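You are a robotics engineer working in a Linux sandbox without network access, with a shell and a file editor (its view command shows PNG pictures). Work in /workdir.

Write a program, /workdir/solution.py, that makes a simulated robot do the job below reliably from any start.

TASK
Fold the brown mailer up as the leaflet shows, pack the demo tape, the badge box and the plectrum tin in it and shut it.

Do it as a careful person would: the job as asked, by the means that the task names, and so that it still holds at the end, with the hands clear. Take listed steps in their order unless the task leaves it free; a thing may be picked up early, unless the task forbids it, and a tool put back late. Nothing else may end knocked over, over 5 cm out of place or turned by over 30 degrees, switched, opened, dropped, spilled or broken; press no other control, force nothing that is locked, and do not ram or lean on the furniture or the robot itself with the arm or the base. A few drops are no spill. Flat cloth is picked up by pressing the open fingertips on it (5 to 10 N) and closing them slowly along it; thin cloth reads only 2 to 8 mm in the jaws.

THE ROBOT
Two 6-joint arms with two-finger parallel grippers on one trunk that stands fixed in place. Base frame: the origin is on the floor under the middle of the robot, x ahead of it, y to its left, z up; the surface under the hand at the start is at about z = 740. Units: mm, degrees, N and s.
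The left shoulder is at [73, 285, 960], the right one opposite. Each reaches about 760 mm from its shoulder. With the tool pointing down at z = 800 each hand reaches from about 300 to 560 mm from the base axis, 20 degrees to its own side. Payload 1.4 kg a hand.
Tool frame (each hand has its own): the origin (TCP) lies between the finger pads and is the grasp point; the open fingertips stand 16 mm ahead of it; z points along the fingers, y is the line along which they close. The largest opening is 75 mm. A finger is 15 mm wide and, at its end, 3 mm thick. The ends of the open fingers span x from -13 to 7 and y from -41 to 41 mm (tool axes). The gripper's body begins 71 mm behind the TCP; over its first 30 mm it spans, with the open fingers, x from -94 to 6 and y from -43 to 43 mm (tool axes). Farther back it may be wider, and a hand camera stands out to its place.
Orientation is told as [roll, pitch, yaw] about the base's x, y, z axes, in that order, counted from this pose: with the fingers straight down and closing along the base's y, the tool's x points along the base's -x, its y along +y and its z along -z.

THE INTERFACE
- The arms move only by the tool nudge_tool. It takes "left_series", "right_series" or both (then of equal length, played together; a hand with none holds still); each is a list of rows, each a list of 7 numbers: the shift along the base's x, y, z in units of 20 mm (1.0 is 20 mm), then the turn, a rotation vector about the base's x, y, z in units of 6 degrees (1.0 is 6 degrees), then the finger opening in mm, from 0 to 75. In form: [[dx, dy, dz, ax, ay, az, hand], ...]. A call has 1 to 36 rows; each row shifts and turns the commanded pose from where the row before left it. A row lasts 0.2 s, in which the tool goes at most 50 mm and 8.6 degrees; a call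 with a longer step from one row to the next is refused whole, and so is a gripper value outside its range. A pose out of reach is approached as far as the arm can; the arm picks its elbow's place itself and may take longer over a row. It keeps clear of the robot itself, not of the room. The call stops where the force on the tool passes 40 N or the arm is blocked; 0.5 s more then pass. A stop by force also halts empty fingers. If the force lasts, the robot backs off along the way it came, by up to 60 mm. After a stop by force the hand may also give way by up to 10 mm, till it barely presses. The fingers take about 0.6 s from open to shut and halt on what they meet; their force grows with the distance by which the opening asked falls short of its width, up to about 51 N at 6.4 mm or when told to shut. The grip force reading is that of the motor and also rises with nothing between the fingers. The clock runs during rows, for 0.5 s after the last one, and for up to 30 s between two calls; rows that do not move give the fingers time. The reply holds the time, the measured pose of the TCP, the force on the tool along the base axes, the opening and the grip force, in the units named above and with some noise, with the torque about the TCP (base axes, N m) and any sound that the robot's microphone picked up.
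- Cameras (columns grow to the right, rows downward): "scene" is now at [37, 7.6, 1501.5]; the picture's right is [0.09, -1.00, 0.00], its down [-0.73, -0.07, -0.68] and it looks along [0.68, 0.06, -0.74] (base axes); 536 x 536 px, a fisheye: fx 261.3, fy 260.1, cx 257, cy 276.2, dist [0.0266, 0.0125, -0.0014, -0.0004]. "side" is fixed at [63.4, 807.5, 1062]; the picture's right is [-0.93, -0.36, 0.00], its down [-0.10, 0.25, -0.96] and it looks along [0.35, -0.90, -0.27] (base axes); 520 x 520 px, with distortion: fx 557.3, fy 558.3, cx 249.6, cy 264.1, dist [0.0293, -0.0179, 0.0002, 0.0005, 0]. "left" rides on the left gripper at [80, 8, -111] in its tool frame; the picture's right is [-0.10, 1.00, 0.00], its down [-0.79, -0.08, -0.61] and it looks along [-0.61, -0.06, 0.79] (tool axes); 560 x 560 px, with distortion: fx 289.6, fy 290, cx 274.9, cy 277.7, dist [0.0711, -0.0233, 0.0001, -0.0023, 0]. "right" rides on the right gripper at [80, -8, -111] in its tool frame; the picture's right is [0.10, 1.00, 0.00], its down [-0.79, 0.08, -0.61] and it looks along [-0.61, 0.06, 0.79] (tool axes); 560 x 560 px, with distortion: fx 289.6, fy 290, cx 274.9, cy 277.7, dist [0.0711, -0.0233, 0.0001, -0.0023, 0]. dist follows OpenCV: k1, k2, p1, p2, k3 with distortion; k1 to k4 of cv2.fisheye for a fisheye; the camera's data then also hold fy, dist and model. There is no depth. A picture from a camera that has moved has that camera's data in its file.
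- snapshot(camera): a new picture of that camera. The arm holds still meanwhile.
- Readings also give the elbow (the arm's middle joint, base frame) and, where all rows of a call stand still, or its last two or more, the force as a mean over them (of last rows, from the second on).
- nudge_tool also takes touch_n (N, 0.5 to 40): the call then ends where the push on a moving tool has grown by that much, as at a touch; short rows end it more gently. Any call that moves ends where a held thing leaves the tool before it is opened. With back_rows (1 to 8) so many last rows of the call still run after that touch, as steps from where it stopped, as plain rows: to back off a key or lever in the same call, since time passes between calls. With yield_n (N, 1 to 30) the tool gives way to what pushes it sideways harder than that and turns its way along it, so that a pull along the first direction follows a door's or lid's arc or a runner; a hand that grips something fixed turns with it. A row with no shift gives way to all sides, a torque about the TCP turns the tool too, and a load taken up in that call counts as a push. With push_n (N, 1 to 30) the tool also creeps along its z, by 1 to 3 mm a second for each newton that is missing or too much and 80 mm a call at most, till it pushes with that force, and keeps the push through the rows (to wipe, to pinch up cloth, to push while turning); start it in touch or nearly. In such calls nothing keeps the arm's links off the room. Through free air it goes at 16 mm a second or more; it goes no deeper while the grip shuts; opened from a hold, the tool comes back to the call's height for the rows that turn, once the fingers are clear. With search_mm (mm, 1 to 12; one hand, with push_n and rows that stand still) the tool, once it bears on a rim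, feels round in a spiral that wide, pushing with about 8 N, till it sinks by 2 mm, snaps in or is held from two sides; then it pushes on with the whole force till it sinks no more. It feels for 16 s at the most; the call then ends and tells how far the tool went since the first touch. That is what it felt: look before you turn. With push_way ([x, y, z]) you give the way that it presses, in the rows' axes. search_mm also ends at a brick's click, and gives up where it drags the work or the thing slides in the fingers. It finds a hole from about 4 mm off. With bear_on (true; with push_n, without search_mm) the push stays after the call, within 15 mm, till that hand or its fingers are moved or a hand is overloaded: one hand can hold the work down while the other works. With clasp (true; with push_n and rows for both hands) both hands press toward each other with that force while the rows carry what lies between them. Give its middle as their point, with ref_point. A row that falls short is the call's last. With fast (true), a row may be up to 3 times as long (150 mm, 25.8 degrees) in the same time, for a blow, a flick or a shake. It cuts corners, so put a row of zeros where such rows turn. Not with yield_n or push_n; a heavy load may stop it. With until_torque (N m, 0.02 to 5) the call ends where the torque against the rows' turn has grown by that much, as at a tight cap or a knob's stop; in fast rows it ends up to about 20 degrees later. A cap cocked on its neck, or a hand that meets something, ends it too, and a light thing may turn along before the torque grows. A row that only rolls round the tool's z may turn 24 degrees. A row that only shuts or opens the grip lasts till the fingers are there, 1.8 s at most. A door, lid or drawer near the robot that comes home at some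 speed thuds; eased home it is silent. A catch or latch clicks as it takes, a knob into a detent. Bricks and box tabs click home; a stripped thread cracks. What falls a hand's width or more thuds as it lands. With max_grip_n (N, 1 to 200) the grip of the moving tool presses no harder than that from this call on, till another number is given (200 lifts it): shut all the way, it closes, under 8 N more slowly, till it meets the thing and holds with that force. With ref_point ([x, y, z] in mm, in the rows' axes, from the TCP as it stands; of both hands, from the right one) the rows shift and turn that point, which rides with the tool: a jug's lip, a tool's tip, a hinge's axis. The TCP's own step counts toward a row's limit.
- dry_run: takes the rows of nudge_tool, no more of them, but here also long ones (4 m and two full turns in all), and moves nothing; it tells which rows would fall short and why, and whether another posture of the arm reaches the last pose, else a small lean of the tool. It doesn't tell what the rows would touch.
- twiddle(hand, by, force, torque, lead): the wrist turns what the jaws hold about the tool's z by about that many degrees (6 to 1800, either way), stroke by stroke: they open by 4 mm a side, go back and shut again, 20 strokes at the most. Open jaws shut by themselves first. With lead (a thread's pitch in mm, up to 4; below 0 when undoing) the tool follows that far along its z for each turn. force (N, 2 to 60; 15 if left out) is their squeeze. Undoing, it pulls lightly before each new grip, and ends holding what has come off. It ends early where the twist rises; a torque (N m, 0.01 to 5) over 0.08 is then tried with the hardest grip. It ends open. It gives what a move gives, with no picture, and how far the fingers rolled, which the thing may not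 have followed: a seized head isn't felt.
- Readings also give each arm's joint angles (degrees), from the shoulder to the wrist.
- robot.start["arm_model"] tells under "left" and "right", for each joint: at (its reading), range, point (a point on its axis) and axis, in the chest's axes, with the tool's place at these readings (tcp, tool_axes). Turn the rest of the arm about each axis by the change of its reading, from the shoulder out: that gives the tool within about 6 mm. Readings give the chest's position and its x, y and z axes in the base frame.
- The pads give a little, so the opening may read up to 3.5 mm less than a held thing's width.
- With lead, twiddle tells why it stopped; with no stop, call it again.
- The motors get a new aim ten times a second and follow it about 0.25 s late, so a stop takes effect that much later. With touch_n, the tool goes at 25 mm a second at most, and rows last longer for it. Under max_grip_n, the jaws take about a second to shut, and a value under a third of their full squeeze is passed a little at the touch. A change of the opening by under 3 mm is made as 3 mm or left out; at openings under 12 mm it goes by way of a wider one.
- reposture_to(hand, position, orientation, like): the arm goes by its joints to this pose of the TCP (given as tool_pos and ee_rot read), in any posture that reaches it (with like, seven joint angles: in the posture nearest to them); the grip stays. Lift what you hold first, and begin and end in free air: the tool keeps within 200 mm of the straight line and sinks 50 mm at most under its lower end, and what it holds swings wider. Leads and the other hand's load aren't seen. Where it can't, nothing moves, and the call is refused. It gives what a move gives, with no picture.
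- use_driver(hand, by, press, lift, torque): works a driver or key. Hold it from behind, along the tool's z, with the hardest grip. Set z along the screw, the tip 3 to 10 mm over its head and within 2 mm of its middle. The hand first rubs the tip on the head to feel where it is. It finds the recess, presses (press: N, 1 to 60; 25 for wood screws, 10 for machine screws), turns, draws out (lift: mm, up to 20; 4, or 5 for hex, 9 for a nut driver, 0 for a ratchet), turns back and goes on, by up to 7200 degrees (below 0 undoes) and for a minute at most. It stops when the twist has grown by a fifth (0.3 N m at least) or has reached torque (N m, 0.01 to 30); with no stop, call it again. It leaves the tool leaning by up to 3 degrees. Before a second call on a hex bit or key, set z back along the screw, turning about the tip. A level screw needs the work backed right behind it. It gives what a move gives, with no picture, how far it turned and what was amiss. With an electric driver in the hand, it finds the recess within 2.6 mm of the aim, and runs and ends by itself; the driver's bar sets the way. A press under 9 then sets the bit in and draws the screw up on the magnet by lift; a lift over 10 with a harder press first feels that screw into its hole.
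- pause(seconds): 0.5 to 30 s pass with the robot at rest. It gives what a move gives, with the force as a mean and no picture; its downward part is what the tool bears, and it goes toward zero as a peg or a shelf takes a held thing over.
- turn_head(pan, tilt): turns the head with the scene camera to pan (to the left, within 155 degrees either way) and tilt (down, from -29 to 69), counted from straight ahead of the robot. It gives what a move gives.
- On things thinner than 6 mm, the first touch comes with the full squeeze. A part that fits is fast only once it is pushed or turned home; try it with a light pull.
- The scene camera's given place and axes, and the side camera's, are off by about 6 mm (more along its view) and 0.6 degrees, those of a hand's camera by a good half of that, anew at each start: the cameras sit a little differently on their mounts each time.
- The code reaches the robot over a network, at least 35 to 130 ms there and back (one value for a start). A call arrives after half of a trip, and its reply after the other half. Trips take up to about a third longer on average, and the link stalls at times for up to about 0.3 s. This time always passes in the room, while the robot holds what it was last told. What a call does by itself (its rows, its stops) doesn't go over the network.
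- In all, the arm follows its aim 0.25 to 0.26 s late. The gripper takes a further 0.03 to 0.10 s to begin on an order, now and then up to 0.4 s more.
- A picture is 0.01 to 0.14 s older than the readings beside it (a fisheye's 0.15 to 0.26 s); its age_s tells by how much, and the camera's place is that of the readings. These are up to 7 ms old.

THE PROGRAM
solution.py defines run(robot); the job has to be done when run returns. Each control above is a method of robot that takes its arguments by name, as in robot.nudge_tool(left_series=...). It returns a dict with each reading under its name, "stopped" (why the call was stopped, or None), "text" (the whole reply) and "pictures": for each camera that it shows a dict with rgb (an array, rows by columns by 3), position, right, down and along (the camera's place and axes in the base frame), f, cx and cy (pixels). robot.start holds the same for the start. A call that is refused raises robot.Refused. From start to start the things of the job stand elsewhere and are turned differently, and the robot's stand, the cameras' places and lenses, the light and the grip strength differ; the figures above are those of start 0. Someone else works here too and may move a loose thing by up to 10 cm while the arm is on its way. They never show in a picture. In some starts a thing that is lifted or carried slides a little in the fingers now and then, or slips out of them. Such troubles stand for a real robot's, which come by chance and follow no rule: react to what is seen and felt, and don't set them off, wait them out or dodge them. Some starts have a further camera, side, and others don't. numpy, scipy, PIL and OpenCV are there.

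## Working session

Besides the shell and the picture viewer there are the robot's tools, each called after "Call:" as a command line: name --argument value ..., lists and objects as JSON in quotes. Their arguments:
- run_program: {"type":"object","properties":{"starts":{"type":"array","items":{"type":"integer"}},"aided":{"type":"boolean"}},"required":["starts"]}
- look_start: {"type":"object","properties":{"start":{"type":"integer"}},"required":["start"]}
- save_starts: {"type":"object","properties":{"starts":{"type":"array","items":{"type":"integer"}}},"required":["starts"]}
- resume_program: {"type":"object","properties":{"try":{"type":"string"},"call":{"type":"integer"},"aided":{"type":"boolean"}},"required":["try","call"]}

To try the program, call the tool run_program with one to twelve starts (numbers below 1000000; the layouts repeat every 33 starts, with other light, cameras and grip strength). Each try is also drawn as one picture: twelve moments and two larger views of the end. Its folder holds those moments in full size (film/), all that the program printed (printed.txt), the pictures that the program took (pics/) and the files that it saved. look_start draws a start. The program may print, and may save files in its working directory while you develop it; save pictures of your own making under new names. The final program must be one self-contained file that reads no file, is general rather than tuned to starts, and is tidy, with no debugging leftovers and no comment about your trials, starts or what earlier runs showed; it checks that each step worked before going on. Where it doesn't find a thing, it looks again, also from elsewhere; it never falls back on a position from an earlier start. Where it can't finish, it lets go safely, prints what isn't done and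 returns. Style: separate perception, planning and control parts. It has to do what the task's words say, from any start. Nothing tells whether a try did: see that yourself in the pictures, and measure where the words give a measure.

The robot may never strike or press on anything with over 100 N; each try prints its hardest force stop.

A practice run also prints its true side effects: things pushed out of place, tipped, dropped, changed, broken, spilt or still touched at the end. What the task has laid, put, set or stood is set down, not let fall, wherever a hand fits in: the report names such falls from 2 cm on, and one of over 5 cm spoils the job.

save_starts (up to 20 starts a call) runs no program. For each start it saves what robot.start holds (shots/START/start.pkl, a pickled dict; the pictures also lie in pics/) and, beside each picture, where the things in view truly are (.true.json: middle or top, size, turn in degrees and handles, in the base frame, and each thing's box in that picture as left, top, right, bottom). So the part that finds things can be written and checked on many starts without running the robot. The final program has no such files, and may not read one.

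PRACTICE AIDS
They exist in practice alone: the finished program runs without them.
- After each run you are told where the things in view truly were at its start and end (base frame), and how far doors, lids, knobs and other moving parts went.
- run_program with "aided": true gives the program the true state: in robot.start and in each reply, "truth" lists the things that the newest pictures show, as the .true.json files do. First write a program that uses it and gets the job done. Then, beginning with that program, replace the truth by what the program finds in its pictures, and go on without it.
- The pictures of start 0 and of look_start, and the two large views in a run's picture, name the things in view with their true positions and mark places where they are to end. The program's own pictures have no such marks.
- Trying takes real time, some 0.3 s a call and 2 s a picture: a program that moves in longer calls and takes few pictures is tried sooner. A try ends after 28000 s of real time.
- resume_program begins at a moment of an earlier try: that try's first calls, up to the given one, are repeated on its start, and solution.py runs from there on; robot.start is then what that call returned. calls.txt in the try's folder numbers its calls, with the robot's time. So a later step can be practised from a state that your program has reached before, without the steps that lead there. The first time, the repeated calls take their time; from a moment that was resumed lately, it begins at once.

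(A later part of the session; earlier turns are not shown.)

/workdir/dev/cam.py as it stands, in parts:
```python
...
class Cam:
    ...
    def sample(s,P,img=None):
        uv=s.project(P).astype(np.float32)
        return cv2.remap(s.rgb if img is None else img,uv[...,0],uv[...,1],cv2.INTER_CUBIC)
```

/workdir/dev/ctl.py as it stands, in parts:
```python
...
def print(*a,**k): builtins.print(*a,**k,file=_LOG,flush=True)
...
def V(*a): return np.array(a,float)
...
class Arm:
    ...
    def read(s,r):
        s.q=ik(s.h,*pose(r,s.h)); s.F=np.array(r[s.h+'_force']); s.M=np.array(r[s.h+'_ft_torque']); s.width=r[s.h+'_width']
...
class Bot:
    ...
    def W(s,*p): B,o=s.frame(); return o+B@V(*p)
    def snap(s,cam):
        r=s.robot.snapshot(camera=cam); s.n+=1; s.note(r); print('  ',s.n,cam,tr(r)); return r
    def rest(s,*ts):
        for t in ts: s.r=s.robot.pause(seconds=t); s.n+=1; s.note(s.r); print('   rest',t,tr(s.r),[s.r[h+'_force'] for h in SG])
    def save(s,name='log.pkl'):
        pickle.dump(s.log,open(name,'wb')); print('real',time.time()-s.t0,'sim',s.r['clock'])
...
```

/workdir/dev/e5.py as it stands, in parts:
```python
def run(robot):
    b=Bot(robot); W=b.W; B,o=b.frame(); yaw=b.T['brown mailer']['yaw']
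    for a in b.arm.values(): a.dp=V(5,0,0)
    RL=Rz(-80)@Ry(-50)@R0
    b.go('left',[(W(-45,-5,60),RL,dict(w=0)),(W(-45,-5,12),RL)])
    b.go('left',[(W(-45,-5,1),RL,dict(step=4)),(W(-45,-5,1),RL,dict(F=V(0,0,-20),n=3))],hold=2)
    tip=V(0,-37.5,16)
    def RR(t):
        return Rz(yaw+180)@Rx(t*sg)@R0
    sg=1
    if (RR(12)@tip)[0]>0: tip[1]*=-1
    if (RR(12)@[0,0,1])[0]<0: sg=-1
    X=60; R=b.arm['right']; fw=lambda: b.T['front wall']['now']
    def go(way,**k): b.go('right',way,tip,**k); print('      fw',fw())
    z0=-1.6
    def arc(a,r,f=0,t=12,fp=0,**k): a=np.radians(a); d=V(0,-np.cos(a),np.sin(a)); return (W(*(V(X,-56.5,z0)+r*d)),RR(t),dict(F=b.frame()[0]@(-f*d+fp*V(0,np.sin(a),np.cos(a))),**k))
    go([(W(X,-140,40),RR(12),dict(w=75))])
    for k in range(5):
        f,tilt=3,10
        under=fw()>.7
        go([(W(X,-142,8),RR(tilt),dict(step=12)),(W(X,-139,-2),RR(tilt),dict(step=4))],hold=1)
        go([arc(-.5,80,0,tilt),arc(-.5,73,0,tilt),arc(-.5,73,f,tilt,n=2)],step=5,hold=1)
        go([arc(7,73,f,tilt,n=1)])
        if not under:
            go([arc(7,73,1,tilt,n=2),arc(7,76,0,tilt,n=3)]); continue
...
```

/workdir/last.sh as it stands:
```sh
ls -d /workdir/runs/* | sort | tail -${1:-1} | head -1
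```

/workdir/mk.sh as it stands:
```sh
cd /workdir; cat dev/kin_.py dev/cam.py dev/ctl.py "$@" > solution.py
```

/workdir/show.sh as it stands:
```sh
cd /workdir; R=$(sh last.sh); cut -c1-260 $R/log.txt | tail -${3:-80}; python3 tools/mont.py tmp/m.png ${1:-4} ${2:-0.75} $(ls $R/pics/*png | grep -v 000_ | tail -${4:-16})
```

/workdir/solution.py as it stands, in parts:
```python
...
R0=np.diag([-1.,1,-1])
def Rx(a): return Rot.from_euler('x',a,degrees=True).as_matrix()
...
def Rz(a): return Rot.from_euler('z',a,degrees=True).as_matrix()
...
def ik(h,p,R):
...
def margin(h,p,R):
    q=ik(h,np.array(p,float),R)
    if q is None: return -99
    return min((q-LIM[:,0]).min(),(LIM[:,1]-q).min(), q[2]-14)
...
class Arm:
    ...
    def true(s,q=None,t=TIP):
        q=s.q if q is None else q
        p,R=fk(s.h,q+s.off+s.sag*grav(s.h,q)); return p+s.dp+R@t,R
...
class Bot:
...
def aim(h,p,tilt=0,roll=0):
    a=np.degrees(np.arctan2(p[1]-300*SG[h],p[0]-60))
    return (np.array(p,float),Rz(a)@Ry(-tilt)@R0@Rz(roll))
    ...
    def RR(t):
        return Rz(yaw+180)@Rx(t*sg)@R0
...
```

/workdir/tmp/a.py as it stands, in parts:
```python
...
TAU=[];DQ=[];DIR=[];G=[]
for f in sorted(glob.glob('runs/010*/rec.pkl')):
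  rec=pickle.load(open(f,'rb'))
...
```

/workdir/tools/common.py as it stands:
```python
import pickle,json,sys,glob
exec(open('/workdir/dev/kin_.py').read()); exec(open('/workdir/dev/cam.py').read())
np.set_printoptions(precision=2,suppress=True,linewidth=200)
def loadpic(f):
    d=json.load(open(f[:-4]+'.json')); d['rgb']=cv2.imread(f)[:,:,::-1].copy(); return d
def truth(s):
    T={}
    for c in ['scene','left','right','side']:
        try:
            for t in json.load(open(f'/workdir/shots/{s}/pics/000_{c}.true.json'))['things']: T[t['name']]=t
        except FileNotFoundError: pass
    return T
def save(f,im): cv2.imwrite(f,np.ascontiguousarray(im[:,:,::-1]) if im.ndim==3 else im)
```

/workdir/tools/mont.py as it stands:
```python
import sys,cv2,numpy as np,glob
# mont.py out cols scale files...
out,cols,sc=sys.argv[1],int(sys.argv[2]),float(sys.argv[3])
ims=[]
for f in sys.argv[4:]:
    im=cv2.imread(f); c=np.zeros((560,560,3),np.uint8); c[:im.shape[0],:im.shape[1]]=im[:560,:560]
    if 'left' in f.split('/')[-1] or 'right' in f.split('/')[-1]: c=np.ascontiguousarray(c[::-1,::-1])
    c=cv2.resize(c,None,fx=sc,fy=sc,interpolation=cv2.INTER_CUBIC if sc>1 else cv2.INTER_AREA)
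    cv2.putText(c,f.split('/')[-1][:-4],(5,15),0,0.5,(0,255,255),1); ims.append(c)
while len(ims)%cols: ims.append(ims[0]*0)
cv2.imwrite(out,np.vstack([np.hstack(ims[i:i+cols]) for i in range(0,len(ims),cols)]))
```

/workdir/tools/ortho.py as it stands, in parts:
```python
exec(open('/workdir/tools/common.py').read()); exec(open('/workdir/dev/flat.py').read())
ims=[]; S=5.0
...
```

View /workdir/tmp/m.png

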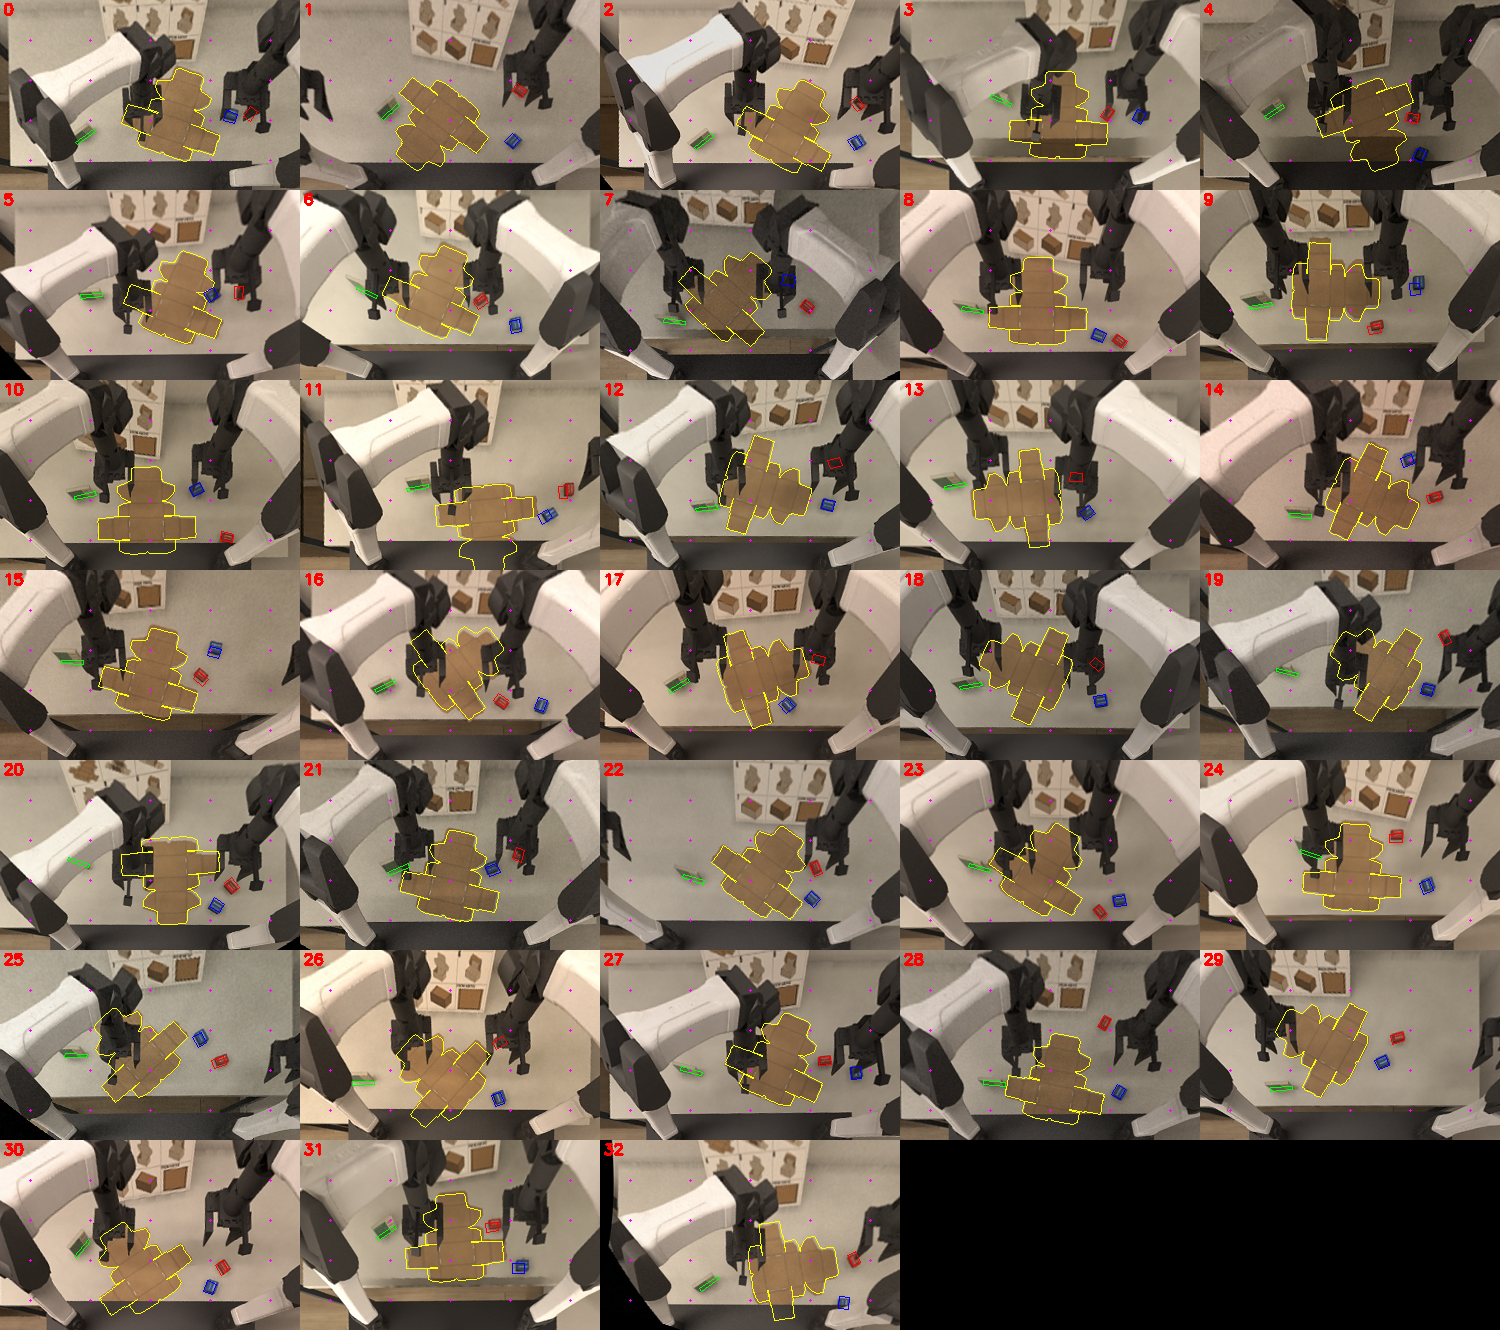

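```bash
cd /workdir; sed -n 54,55p runs/021_start31/calls.txt; python3 - <<'EOF'
s=open('dev/e5.py').read()
a=s.index("    b.go('left',[(W(-45"); c=s.index("    tip=V(0,-37.5")
i=s.index("    go([(W(X,-140,40)")
s=s[:a]+s[c:i]+"""    b.go('left',[(W(-45,-5,1),RL),(W(-45,-5,12),RL),(W(-25,42,12),RL),(W(-25,42,1),RL,dict(step=4)),(W(-25,42,1),RL,dict(F=V(0,0,-20),n=3))],hold=1)
    b.arm['right'].w=35
    R.goal=R.q.copy(); tip[1]*=35/75; X=50; z0=0
    go([arc(40,58,0,50,0)])
    for top in (120,135,150,165,180):
        go([arc(a,58,0,50,3.5) for a in range(int(fw()),top,10)]+[arc(top,58,0,50,3.5)],hold=1); m=fw()
        go([arc(a,60,0,50,0) for a in range(top,top-80,-10)])
        print('RESULT',m,fw())
    b.rest(10,25)
    b.snap('right'); b.snap('side')
    b.save()
"""
open('dev/e6.py','w').write(s)
EOF
sh mk.sh dev/e6.py
```

```text
54 72.9 s pause
55 73.8 s nudge_tool
```

Call:
resume_program --try "runs/021_start31" --call 53 --aided true

```text
start 31: the program ran to its end; ended at 134 s after 16 calls; force stops 0; side effects: mo box is still touched; mo box front is still touched; picture: runs/022_start31/film.png
truly, at the start (base frame, mm): brown mailer middle [425.0, -23.0, 741.0], turned -86.0 degrees; demo tape middle [535.0, 317.0, 775.0], turned -55.0 degrees; brown mailer inside top [429.0, -23.0, 743.0], turned -86.0 degrees; badge box middle [358.0, -341.0, 749.0], turned 90.0 degrees; plectrum tin middle [563.0, -209.0, 748.0], turned 96.0 degrees; brown mailer left front ear middle [326.0, 82.0, 741.0], turned to -0.0 degrees (shut 90.0, open 0.0); brown mailer left outer wall middle [416.0, 104.0, 741.0], turned to -0.0 degrees (shut 90.0, open 0.0); brown mailer left wall top middle [413.0, 144.0, 741.0], turned to 0.0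 degrees (shut 90.0, open 0.0); brown mailer front wall middle [333.0, -30.0, 741.0], turned to -0.0 degrees (shut 90.0, open 0.0); brown mailer left inner wall middle [410.0, 183.0, 741.0], turned to 0.0 degrees (shut 90.0, open 0.0); brown mailer right front ear middle [342.0, -142.0, 741.0], turned to -0.0 degrees (shut 90.0, open 0.0); brown mailer right inner wall middle [441.0, -229.0, 741.0], turned to 0.0 degrees (shut 90.0, open 0.0); brown mailer right wall top middle [438.0, -190.0, 741.0], turned to 0.0 degrees (shut 90.0, open 0.0); brown mailer right outer wall middle [435.0, -150.0, 741.0], turned to -0.0 degrees (shut 90.0, open 0.0); brown mailer left back ear middle [508.0, 96.0, 741.0], turned to 0.0 degrees (shut 90.0, open 0.0); brown mailer back wall middle [518.0, -16.0, 741.0], turned to -0.0 degrees (shut 90.0, open 0.0)
truly, at the end (base frame, mm): brown mailer middle [459.0, -19.0, 741.0], turned -74.0 degrees; demo tape middle [535.0, 317.0, 775.0], turned -55.0 degrees; brown mailer inside top [463.0, -18.0, 743.0], turned -74.0 degrees; badge box middle [358.0, -341.0, 749.0], turned 90.0 degrees; plectrum tin middle [587.0, -202.0, 748.0], turned 102.0 degrees; brown mailer front wall middle [415.0, -31.0, 776.0], turned to 108.3 degrees (shut 90.0, open 0.0); brown mailer right front ear middle [431.0, -139.0, 779.0], turned to -35.0 degrees (shut 90.0, open 0.0); brown mailer back wall middle [549.0, 6.0, 742.0], turned to 0.2 degrees (shut 90.0, open 0.0); brown mailer left outer wall middle [424.0, 104.0, 742.0], turned to 0.5 degrees (shut 90.0, open 0.0); brown mailer left back ear middle [517.0, 114.0, 742.0], turned to 0.1 degrees (shut 90.0, open 0.0); brown mailer left front ear middle [373.0, 69.0, 779.0], turned to -35.0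 degrees (shut 90.0, open 0.0); brown mailer right outer wall middle [493.0, -142.0, 742.0], turned to 0.6 degrees (shut 90.0, open 0.0); brown mailer left wall top middle [414.0, 142.0, 742.0], turned to 0.1 degrees (shut 90.0, open 0.0); brown mailer right wall top middle [504.0, -180.0, 742.0], turned to 0.1 degrees (shut 90.0, open 0.0); brown mailer right back ear middle [578.0, -103.0, 742.0], turned to 0.6 degrees (shut 90.0, open 0.0); brown mailer lid middle [637.0, 31.0, 742.0], turned to -0.3 degrees (shut 90.0, open 0.0)
truly, parts that move: brown mailer left front ear turns from 90 (shut) to 0 (open) degrees: -0 at the start, -72.6 to -0 on the way, -35 at the end; brown mailer left outer wall turns from 90 (shut) to 0 (open) degrees: -0 at the start, -0 to 0.6 on the way, 0.5 at the end; brown mailer left wall top turns from 90 (shut) to 0 (open) degrees: 0 at the start, 0 to 0.2 on the way, 0.1 at the end; brown mailer front wall turns from 90 (shut) to 0 (open) degrees: -0 at the start, -0 to 159.9 on the way, 108.3 at the end; brown mailer left inner wall turns from 90 (shut) to 0 (open) degrees: 0 at the start, 0 to 0 on the way, -0 at the end; brown mailer right front ear turns from 90 (shut) to 0 (open) degrees: -0 at the start, -72.6 to -0 on the way, -35 at the end; brown mailer right inner wall turns from 90 (shut) to 0 (open) degrees: 0 at the start, 0 to 0 on the way, -0 at the end; brown mailer right wall top turns from 90 (shut) to 0 (open) degrees: 0 at the start, -0.2 to 0.1 on the way, 0.1 at the end
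```

```bash
cd /workdir; grep -v '^      fw' $(sh last.sh)/log.txt | cut -c1-200;  sh show.sh 2 0.9 0 2
```

```text
resumed /workdir/runs/021_start31/state.pkl 53
54 l [-25.7  39.9  -1.2] F [ 0.7  0.  18.6] e [-2.2  0.3 -2.3] fw=52 lfe=-1 ([438,-23,741],-79,0)  
55 r [  52.1 -102.8   35.7] F [0.1 0.1 2.2] e [-1.4 -2.4 -1.5] fw=52 lfe=-1 ([438,-23,741],-79,0)  
56 r [ 50.6 -28.5  49.7] F [-4.2 -0.8  2.3] e [-0.9 -0.7 -0.5] fw=123 lfe=-1 ([438,-23,741],-79,0)  
57 r [ 51.1 -96.8  45. ] F [ 0.6 -0.6  0.9] e [-1.5 -1.4 -1. ] fw=62 lfe=-1 ([438,-23,741],-79,0)  
RESULT 122.6 61.8
58 r [ 48.6 -15.9  42.4] F [-4.4 -1.5  3.9] e [-0.7  1.3  1.4] fw=136 rfe=-3 lfe=-3 ([438,-23,741],-79,0)  
59 r [ 50.4 -83.5  54.2] F [ 1.   0.4 -0.7] e [-1.5 -0.7 -0.1] fw=70 rfe=-1 lfe=-1 ([438,-23,741],-79,0)  
RESULT 136.5 70.1
60 r [47.9 -9.6 37.5] F [-7.2 -1.5  9.4] e [-1.6  1.5  8.5] fw=143 rfe=-17 lfe=-17 ([440,-23,741],-79,0)  
61 r [ 50.6 -67.8  58.7] F [ 0.5  1.8 -1.7] e [-0.8 -0.7 -0.4] fw=83 rfe=-5 lfe=-5 ([440,-23,741],-79,0)  
RESULT 143.1 83.4
62 r [46.8 -7.  30.3] F [-8.7 -2.2 11.8] e [ 0.7  3.  15.3] fw=149 rfe=-34 row=1 lfe=-34 rbe=1 ([446,-22,741],-77,0)  
63 r [ 50.9 -52.4  58.5] F [ 0.7  1.  -0.6] e [ 0.1 -1.1 -1.3] fw=99 rfe=-18 low=1 lfe=-18 rbe=1 ([447,-22,741],-77,0)  
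RESULT 149.3 98.6
64 r [46.8 -3.  19.5] F [-7.  -1.3 11.5] e [ 4.6  4.4 19.6] rfe=-73 fw=160 lfe=-73 row=1 rbe=1 ([455,-20,741],-75,0)  
65 r [ 49.3 -41.4  55.8] F [ 0.9  0.6 -0.8] e [-0.4 -0.2 -0.5] fw=110 rfe=-35 low=1 lfe=-35 row=1 rbe=1 ([459,-19,741],-74,0)  
RESULT 159.9 110.4
   rest 10 fw=109 rfe=-35 lfe=-35 row=1 rbe=1 ([459,-19,741],-74,0) [[-0.1, -0.6, 18.6], [0.4, -0.3, 0.0]]
   rest 25 fw=108 rfe=-35 lfe=-35 row=1 rbe=1 ([459,-19,741],-74,0) [[0.3, 0.4, 18.0], [0.9, -0.4, -0.4]]
   68 right fw=108 rfe=-35 lfe=-35 row=1 rbe=1 ([459,-19,741],-74,0)
   69 side fw=108 rfe=-35 lfe=-35 row=1 rbe=1 ([459,-19,741],-74,0)
real 90.36753606796265 sim 133.8
```

View /workdir/tmp/m.png

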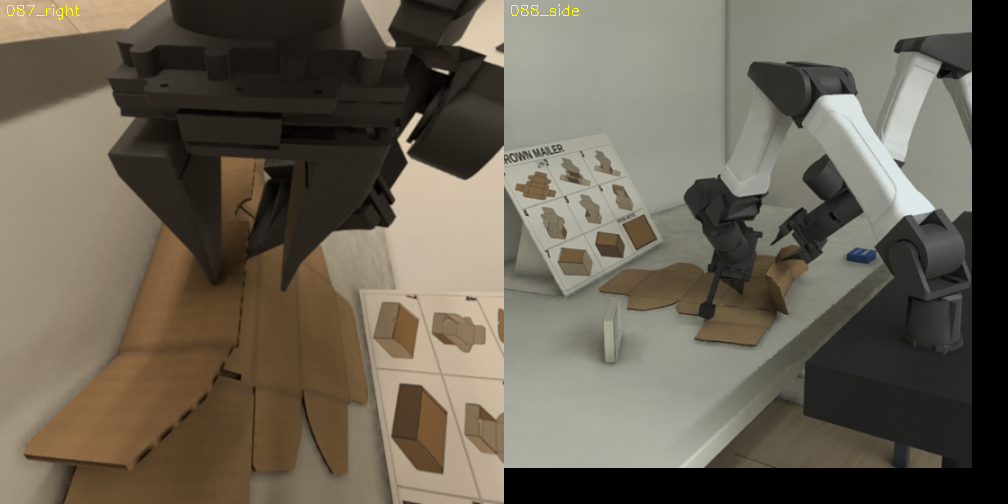

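```bash
cd /workdir; python3 tools/mont.py tmp/m.png 6 0.5 $(ls runs/004_start0/pics/*png runs/003_start0/pics/*png | grep -v 000_)
```

```text
(no output)
```

View /workdir/tmp/m.png

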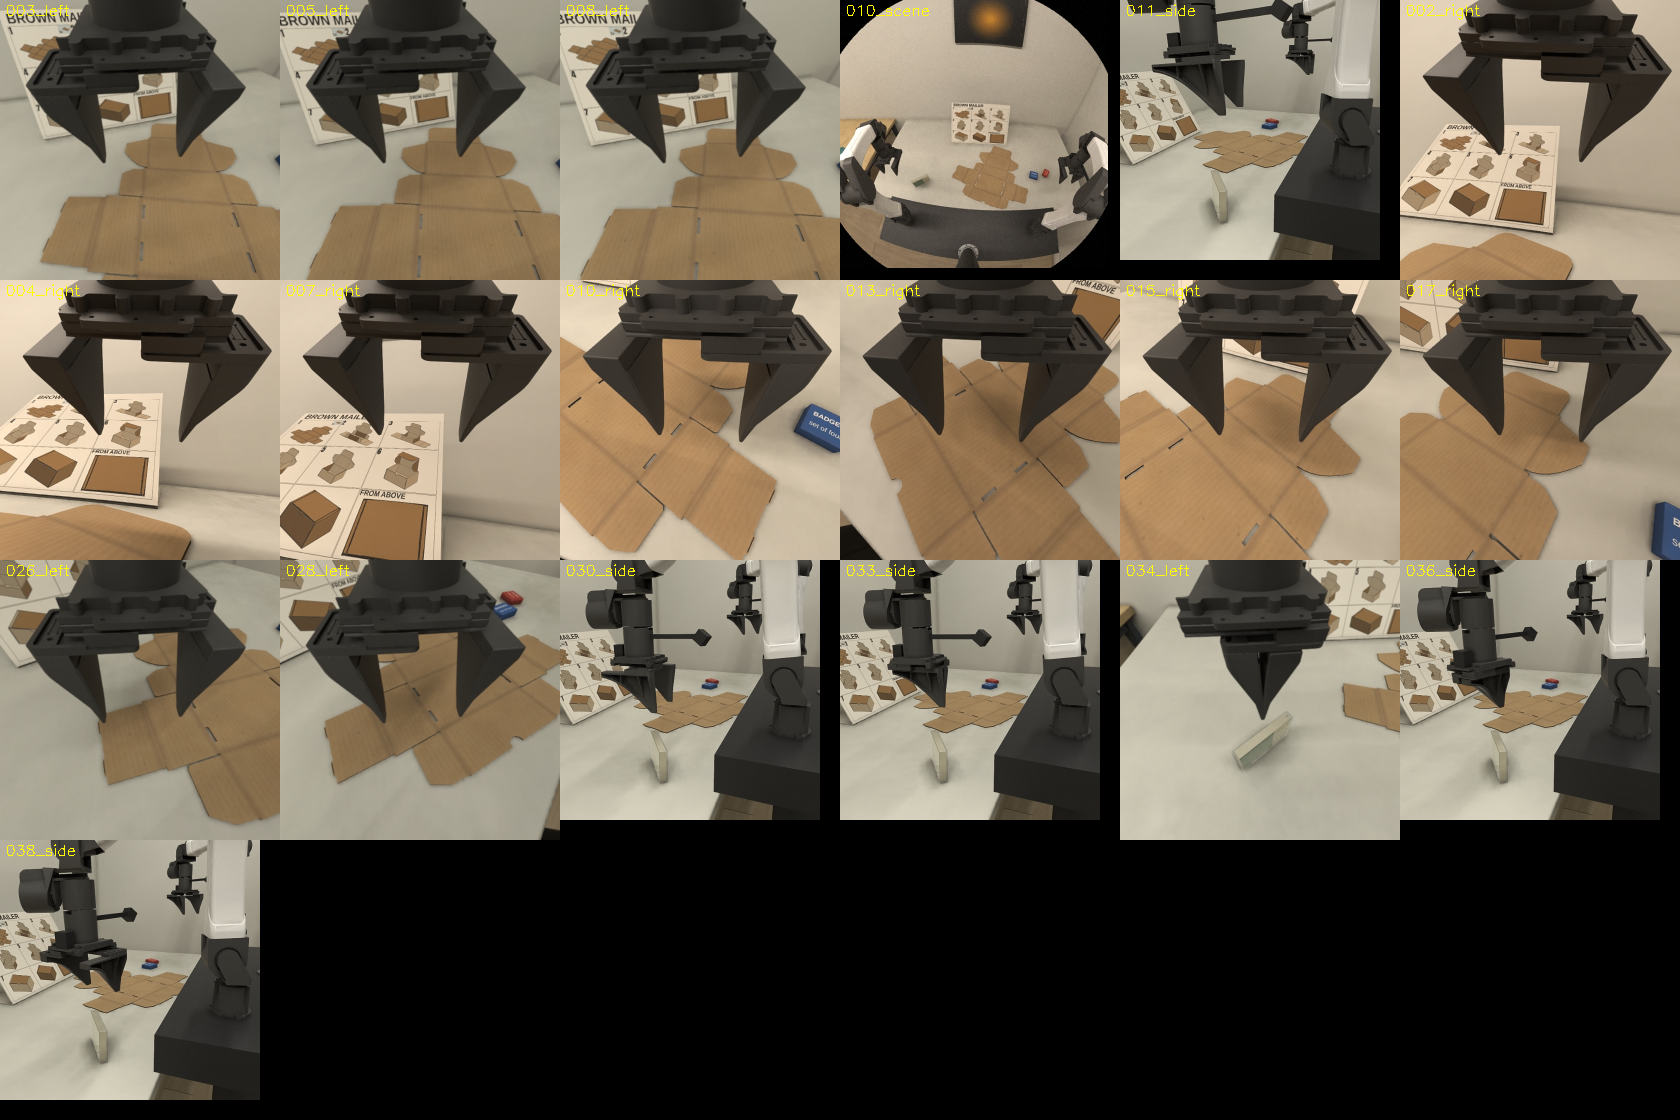

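```bash
cd /workdir; python3 - <<'EOF'
s=open('dev/e6.py').read()
i=s.index("    b.go('left',[(W(-45,-5,1)")
s=s[:i]+"""    tip[1]*=35/75; X=50; z0=0
    for top,t in ((134,5),(134,28)):
        go([arc(a,58,0,50,3.5) for a in range(int(fw()),top,10)]+[arc(top,58,0,50,3.5)],hold=1); m=fw(); b.rest(t)
        go([arc(a,60,0,50,0) for a in range(top,top-80,-10)])
        print('RESULT',m,t,fw())
    b.rest(5)
    go([arc(40,90,0,50,0),(W(150,-100,120),RR(30))])
    b.go('left',[(W(-25,42,1),RL),(W(-25,42,80),RL),aim('left',[300,350,930])])
    rec=[]
    for w,R in ((75,Rz(21)@R0),(0,Rz(21)@R0),(75,Rz(111)@R0),(0,Rz(111)@R0),(75,Rz(-69)@R0),(75,Rz(21)@Rx(70)@R0)):
        p=V(215,440,940)
        if margin('left',p,R)<3: print('skip',margin('left',p,R)); continue
        b.go('left',[(p,R,dict(w=w))],V(-30,0,-40),hold=3,step=45,ang=8.2)
        rec.append((b.arm['left'].true(t=V(0,0,0)),w,b.snap('side')['pictures']['side']))
    pickle.dump(rec,open('rec.pkl','wb'))
    b.save()
"""
open('dev/e7.py','w').write(s)
EOF
sh mk.sh dev/e7.py; cd tmp; python3 -c "
exec(open('../solution.py').read())
for R in (Rz(21)@R0,Rz(111)@R0,Rz(-69)@R0,Rz(21)@Rx(70)@R0): builtins.print(ik('left',V(215,440,940)-R@V(-30,0,-40),R))"; cat ../runs/022_start31/calls.txt | head -8
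```

```text
[-40.8  -8.  130.5  57.5  90.  -19.8]
[-45.6  -9.8 132.   57.8  90.   65.4]
[ -38.4  -12.2  133.9   58.3   90.  -107.4]
[ -9.2   9.9 137.   62.4 156.9  31.4]
1 3.8 s nudge_tool
2 6.0 s nudge_tool
3 9.3 s nudge_tool
4 11.3 s nudge_tool
5 13.0 s nudge_tool
6 13.8 s nudge_tool
7 15.4 s nudge_tool
8 17.0 s nudge_tool
```

Call:
resume_program --try "runs/022_start31" --call 59 --aided true

```text
start 31: the program ran to its end; ended at 157 s after 21 calls; force stops 0; side effects: none; picture: runs/023_start31/film.png
truly, at the start (base frame, mm): brown mailer middle [425.0, -23.0, 741.0], turned -86.0 degrees; demo tape middle [535.0, 317.0, 775.0], turned -55.0 degrees; brown mailer inside top [429.0, -23.0, 743.0], turned -86.0 degrees; badge box middle [358.0, -341.0, 749.0], turned 90.0 degrees; plectrum tin middle [563.0, -209.0, 748.0], turned 96.0 degrees; brown mailer left front ear middle [326.0, 82.0, 741.0], turned to -0.0 degrees (shut 90.0, open 0.0); brown mailer left outer wall middle [416.0, 104.0, 741.0], turned to -0.0 degrees (shut 90.0, open 0.0); brown mailer left wall top middle [413.0, 144.0, 741.0], turned to 0.0 degrees (shut 90.0, open 0.0); brown mailer front wall middle [333.0, -30.0, 741.0], turned to -0.0 degrees (shut 90.0, open 0.0); brown mailer left inner wall middle [410.0, 183.0, 741.0], turned to 0.0 degrees (shut 90.0, open 0.0); brown mailer right front ear middle [342.0, -142.0, 741.0], turned to -0.0 degrees (shut 90.0, open 0.0); brown mailer right inner wall middle [441.0, -229.0, 741.0], turned to 0.0 degrees (shut 90.0, open 0.0); brown mailer right wall top middle [438.0, -190.0, 741.0], turned to 0.0 degrees (shut 90.0, open 0.0); brown mailer right outer wall middle [435.0, -150.0, 741.0],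 turned to -0.0 degrees (shut 90.0, open 0.0); brown mailer left back ear middle [508.0, 96.0, 741.0], turned to 0.0 degrees (shut 90.0, open 0.0); brown mailer back wall middle [518.0, -16.0, 741.0], turned to -0.0 degrees (shut 90.0, open 0.0)
truly, at the end (base frame, mm): brown mailer middle [438.0, -23.0, 741.0], turned -79.0 degrees; demo tape middle [535.0, 317.0, 775.0], turned -55.0 degrees; brown mailer inside top [442.0, -22.0, 743.0], turned -79.0 degrees; badge box middle [358.0, -341.0, 749.0], turned 90.0 degrees; plectrum tin middle [563.0, -209.0, 748.0], turned 96.0 degrees; brown mailer right front ear middle [398.0, -145.0, 776.0], turned to -1.0 degrees (shut 90.0, open 0.0); brown mailer right wall top middle [470.0, -187.0, 742.0], turned to -0.0 degrees (shut 90.0, open 0.0); brown mailer right outer wall middle [462.0, -148.0, 742.0], turned to 0.0 degrees (shut 90.0, open 0.0); brown mailer right inner wall middle [477.0, -226.0, 742.0], turned to -0.0 degrees (shut 90.0, open 0.0); brown mailer front wall middle [378.0, -35.0, 777.0], turned to 81.6 degrees (shut 90.0, open 0.0); brown mailer right back ear middle [549.0, -117.0, 742.0], turned to 0.0 degrees (shut 90.0, open 0.0); brown mailer back wall middle [530.0, -6.0, 742.0], turned to 0.0 degrees (shut 90.0, open 0.0); brown mailer left front ear middle [356.0, 76.0, 776.0], turned to -1.0 degrees (shut 90.0, open 0.0); brown mailer right lid wing middle [639.0, -93.0, 742.0], turned to -0.0 degrees (shut 90.0, open 0.0); brown mailer left outer wall middle [414.0, 102.0, 742.0], turned to 0.0 degrees (shut 90.0, open 0.0); brown mailer lid middle [619.0, 12.0, 742.0], turned to -0.0 degrees (shut 90.0, open 0.0)
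truly, parts that move: brown mailer left front ear turns from 90 (shut) to 0 (open) degrees: -0 at the start, -4.7 to -0 on the way, -1 at the end; brown mailer left outer wall turns from 90 (shut) to 0 (open) degrees: -0 at the start, -0 to -0 on the way, 0 at the end; brown mailer left wall top turns from 90 (shut) to 0 (open) degrees: 0 at the start, 0 to 0 on the way, -0 at the end; brown mailer front wall turns from 90 (shut) to 0 (open) degrees: -0 at the start, -0 to 137.2 on the way, 81.6 at the end; brown mailer left inner wall turns from 90 (shut) to 0 (open) degrees: 0 at the start, 0 to 0 on the way, -0 at the end; brown mailer right front ear turns from 90 (shut) to 0 (open) degrees: -0 at the start, -4.7 to -0 on the way, -1 at the end; brown mailer right inner wall turns from 90 (shut) to 0 (open) degrees: 0 at the start, 0 to 0 on the way, -0 at the end; brown mailer right wall top turns from 90 (shut) to 0 (open) degrees: 0 at the start, 0 to 0 on the way, -0 at the end
```

```bash
cd /workdir; grep -v '^      fw' $(sh last.sh)/log.txt | cut -c1-150; cat > tmp/g.py <<'EOF'
exec(open('/workdir/tools/common.py').read())
import subprocess
run=subprocess.getoutput('sh /workdir/last.sh').strip()
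rec=pickle.load(open(run+'/rec.pkl','rb')); ims=[]
for (p,R),w,pic in rec:
    c=Cam(pic); d=(p+R@[-30,0,-40]-c.p)@R; k=abs(d).argmax(); S=.6
    if k==1: u=np.arange(-150,130,S); v=np.arange(-260,40,S); f=lambda U,Vv:np.stack([U,0*U,Vv],-1)
    elif k==0: u=np.arange(-140,140,S); v=np.arange(-260,40,S); f=lambda U,Vv:np.stack([0*U,U,Vv],-1)
    else: u=np.arange(-150,130,S); v=np.arange(-150,150,S); f=lambda U,Vv:np.stack([U,Vv,0*U-50],-1)
    U,Vv=np.meshgrid(u,v); im=c.sample(f(U,Vv)@R.T+p); im=(255*(im/255.)**.55).astype(np.uint8)
    for a in range(-260,160,20):
        x=int((a-u[0])/S); y=int((a-v[0])/S)
        for b in range(-260,160,20): cv2.circle(im,(x,int((b-v[0])/S)),1,(255,255,0) if a and b else (255,0,0),-1)
        if a%40==0: cv2.putText(im,str(a),(x-10,10),0,.35,(255,0,0),1); cv2.putText(im,str(a),(0,y),0,.35,(255,0,0),1)
    cv2.putText(im,str(d.round()),(40,490),0,.5,(0,0,255),1); ims.append(im)
while len(ims)%3: ims.append(ims[0]*0)
save('/workdir/tmp/m.png',np.vstack([np.hstack(ims[i:i+3]) for i in range(0,len(ims),3)]))
EOF
python3 tmp/g.py
```

```text
resumed /workdir/runs/022_start31/state.pkl 59
60 r [ 49.1 -15.6  44.1] F [-3.3 -1.5  3.7] e [0.5 1.1 2.4] fw=136 rfe=-2 lfe=-2 ([438,-23,741],-79,0)  
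   rest 5 fw=136 rfe=-2 lfe=-2 ([438,-23,741],-79,0) [[-0.2, -0.1, 19.0], [-3.3, -1.8, 3.4]]
62 r [ 50.8 -84.3  53.7] F [ 1.4 -1.   0.5] e [-1.3 -1.1 -0.3] fw=79 rfe=-1 lfe=-1 ([438,-23,741],-79,0)  
RESULT 135.6 5 79.2
63 r [ 46.9 -13.2  44.6] F [-4.3 -0.1  4.7] e [2.4 3.7 2.9] fw=137 rfe=-3 lfe=-3 ([438,-23,741],-79,0)  
   rest 28 fw=137 rfe=-5 lfe=-5 ([438,-23,741],-79,0) [[-0.7, -0.4, 19.2], [-3.4, -0.5, 4.2]]
65 r [ 51.8 -83.3  53.1] F [1.3 0.5 0.2] e [-0.1 -1.9 -0.8] fw=82 rfe=-1 lfe=-1 ([438,-23,741],-79,0)  
RESULT 136.7 28 81.6
   rest 5 fw=82 rfe=-1 lfe=-1 ([438,-23,741],-79,0) [[-0.5, 0.1, 19.0], [0.8, 0.8, -1.0]]
67 r [ 148.4 -100.   119.6] F [-0.6  0.2 -1.1] e [-0.3  1.6 -0.4] fw=82 rfe=-1 lfe=-1 ([438,-23,741],-79,0)  
68 l [-392.9  -65.2  188.5] F [-2.1 -1.1 -0.2] e [-0.9  0.2 -1.5] rfe=-1 fw=82 lfe=-1 ([438,-23,741],-79,0)  
69 l [-501.2 -132.2  202.2] F [ 0.8  0.3 -0.9] e [-2.4  3.8  2.2] rfe=-1 fw=82 lfe=-1 ([438,-23,741],-79,0)  
   70 side rfe=-1 fw=82 lfe=-1 ([438,-23,741],-79,0)
71 l [-501.4 -133.3  201.6] F [0.2 0.5 0.6] e [-3.4  3.8  1.6] rfe=-1 fw=82 lfe=-1 ([438,-23,741],-79,0)  
   72 side rfe=-1 fw=82 lfe=-1 ([438,-23,741],-79,0)
73 l [-497.4 -132.6  200.6] F [ 0.3  0.4 -0.8] e [-2.1  0.   0.6] rfe=-1 fw=82 lfe=-1 ([438,-23,741],-79,0)  
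   74 side rfe=-1 fw=82 lfe=-1 ([438,-23,741],-79,0)
75 l [-497.3 -132.9  200.9] F [ 0.8 -0.4  0. ] e [-2.3 -0.2  0.9] rfe=-1 fw=82 lfe=-1 ([438,-23,741],-79,0)  
   76 side rfe=-1 fw=82 lfe=-1 ([438,-23,741],-79,0)
77 l [-497.9 -132.6  200.1] F [ 1.1  0.9 -0.5] e [-2.1  0.5  0.2] rfe=-1 fw=82 lfe=-1 ([438,-23,741],-79,0)  
   78 side rfe=-1 fw=82 lfe=-1 ([438,-23,741],-79,0)
79 l [-498.  -131.   197.6] F [-1.5  1.   0.5] e [-0.6  0.9 -2.4] rfe=-1 fw=82 lfe=-1 ([438,-23,741],-79,0)  ["s the arm can: row 14 (row 14: the arm 
   80 side rfe=-1 fw=82 lfe=-1 ([438,-23,741],-79,0)
real 121.18640899658203 sim 157.3
```

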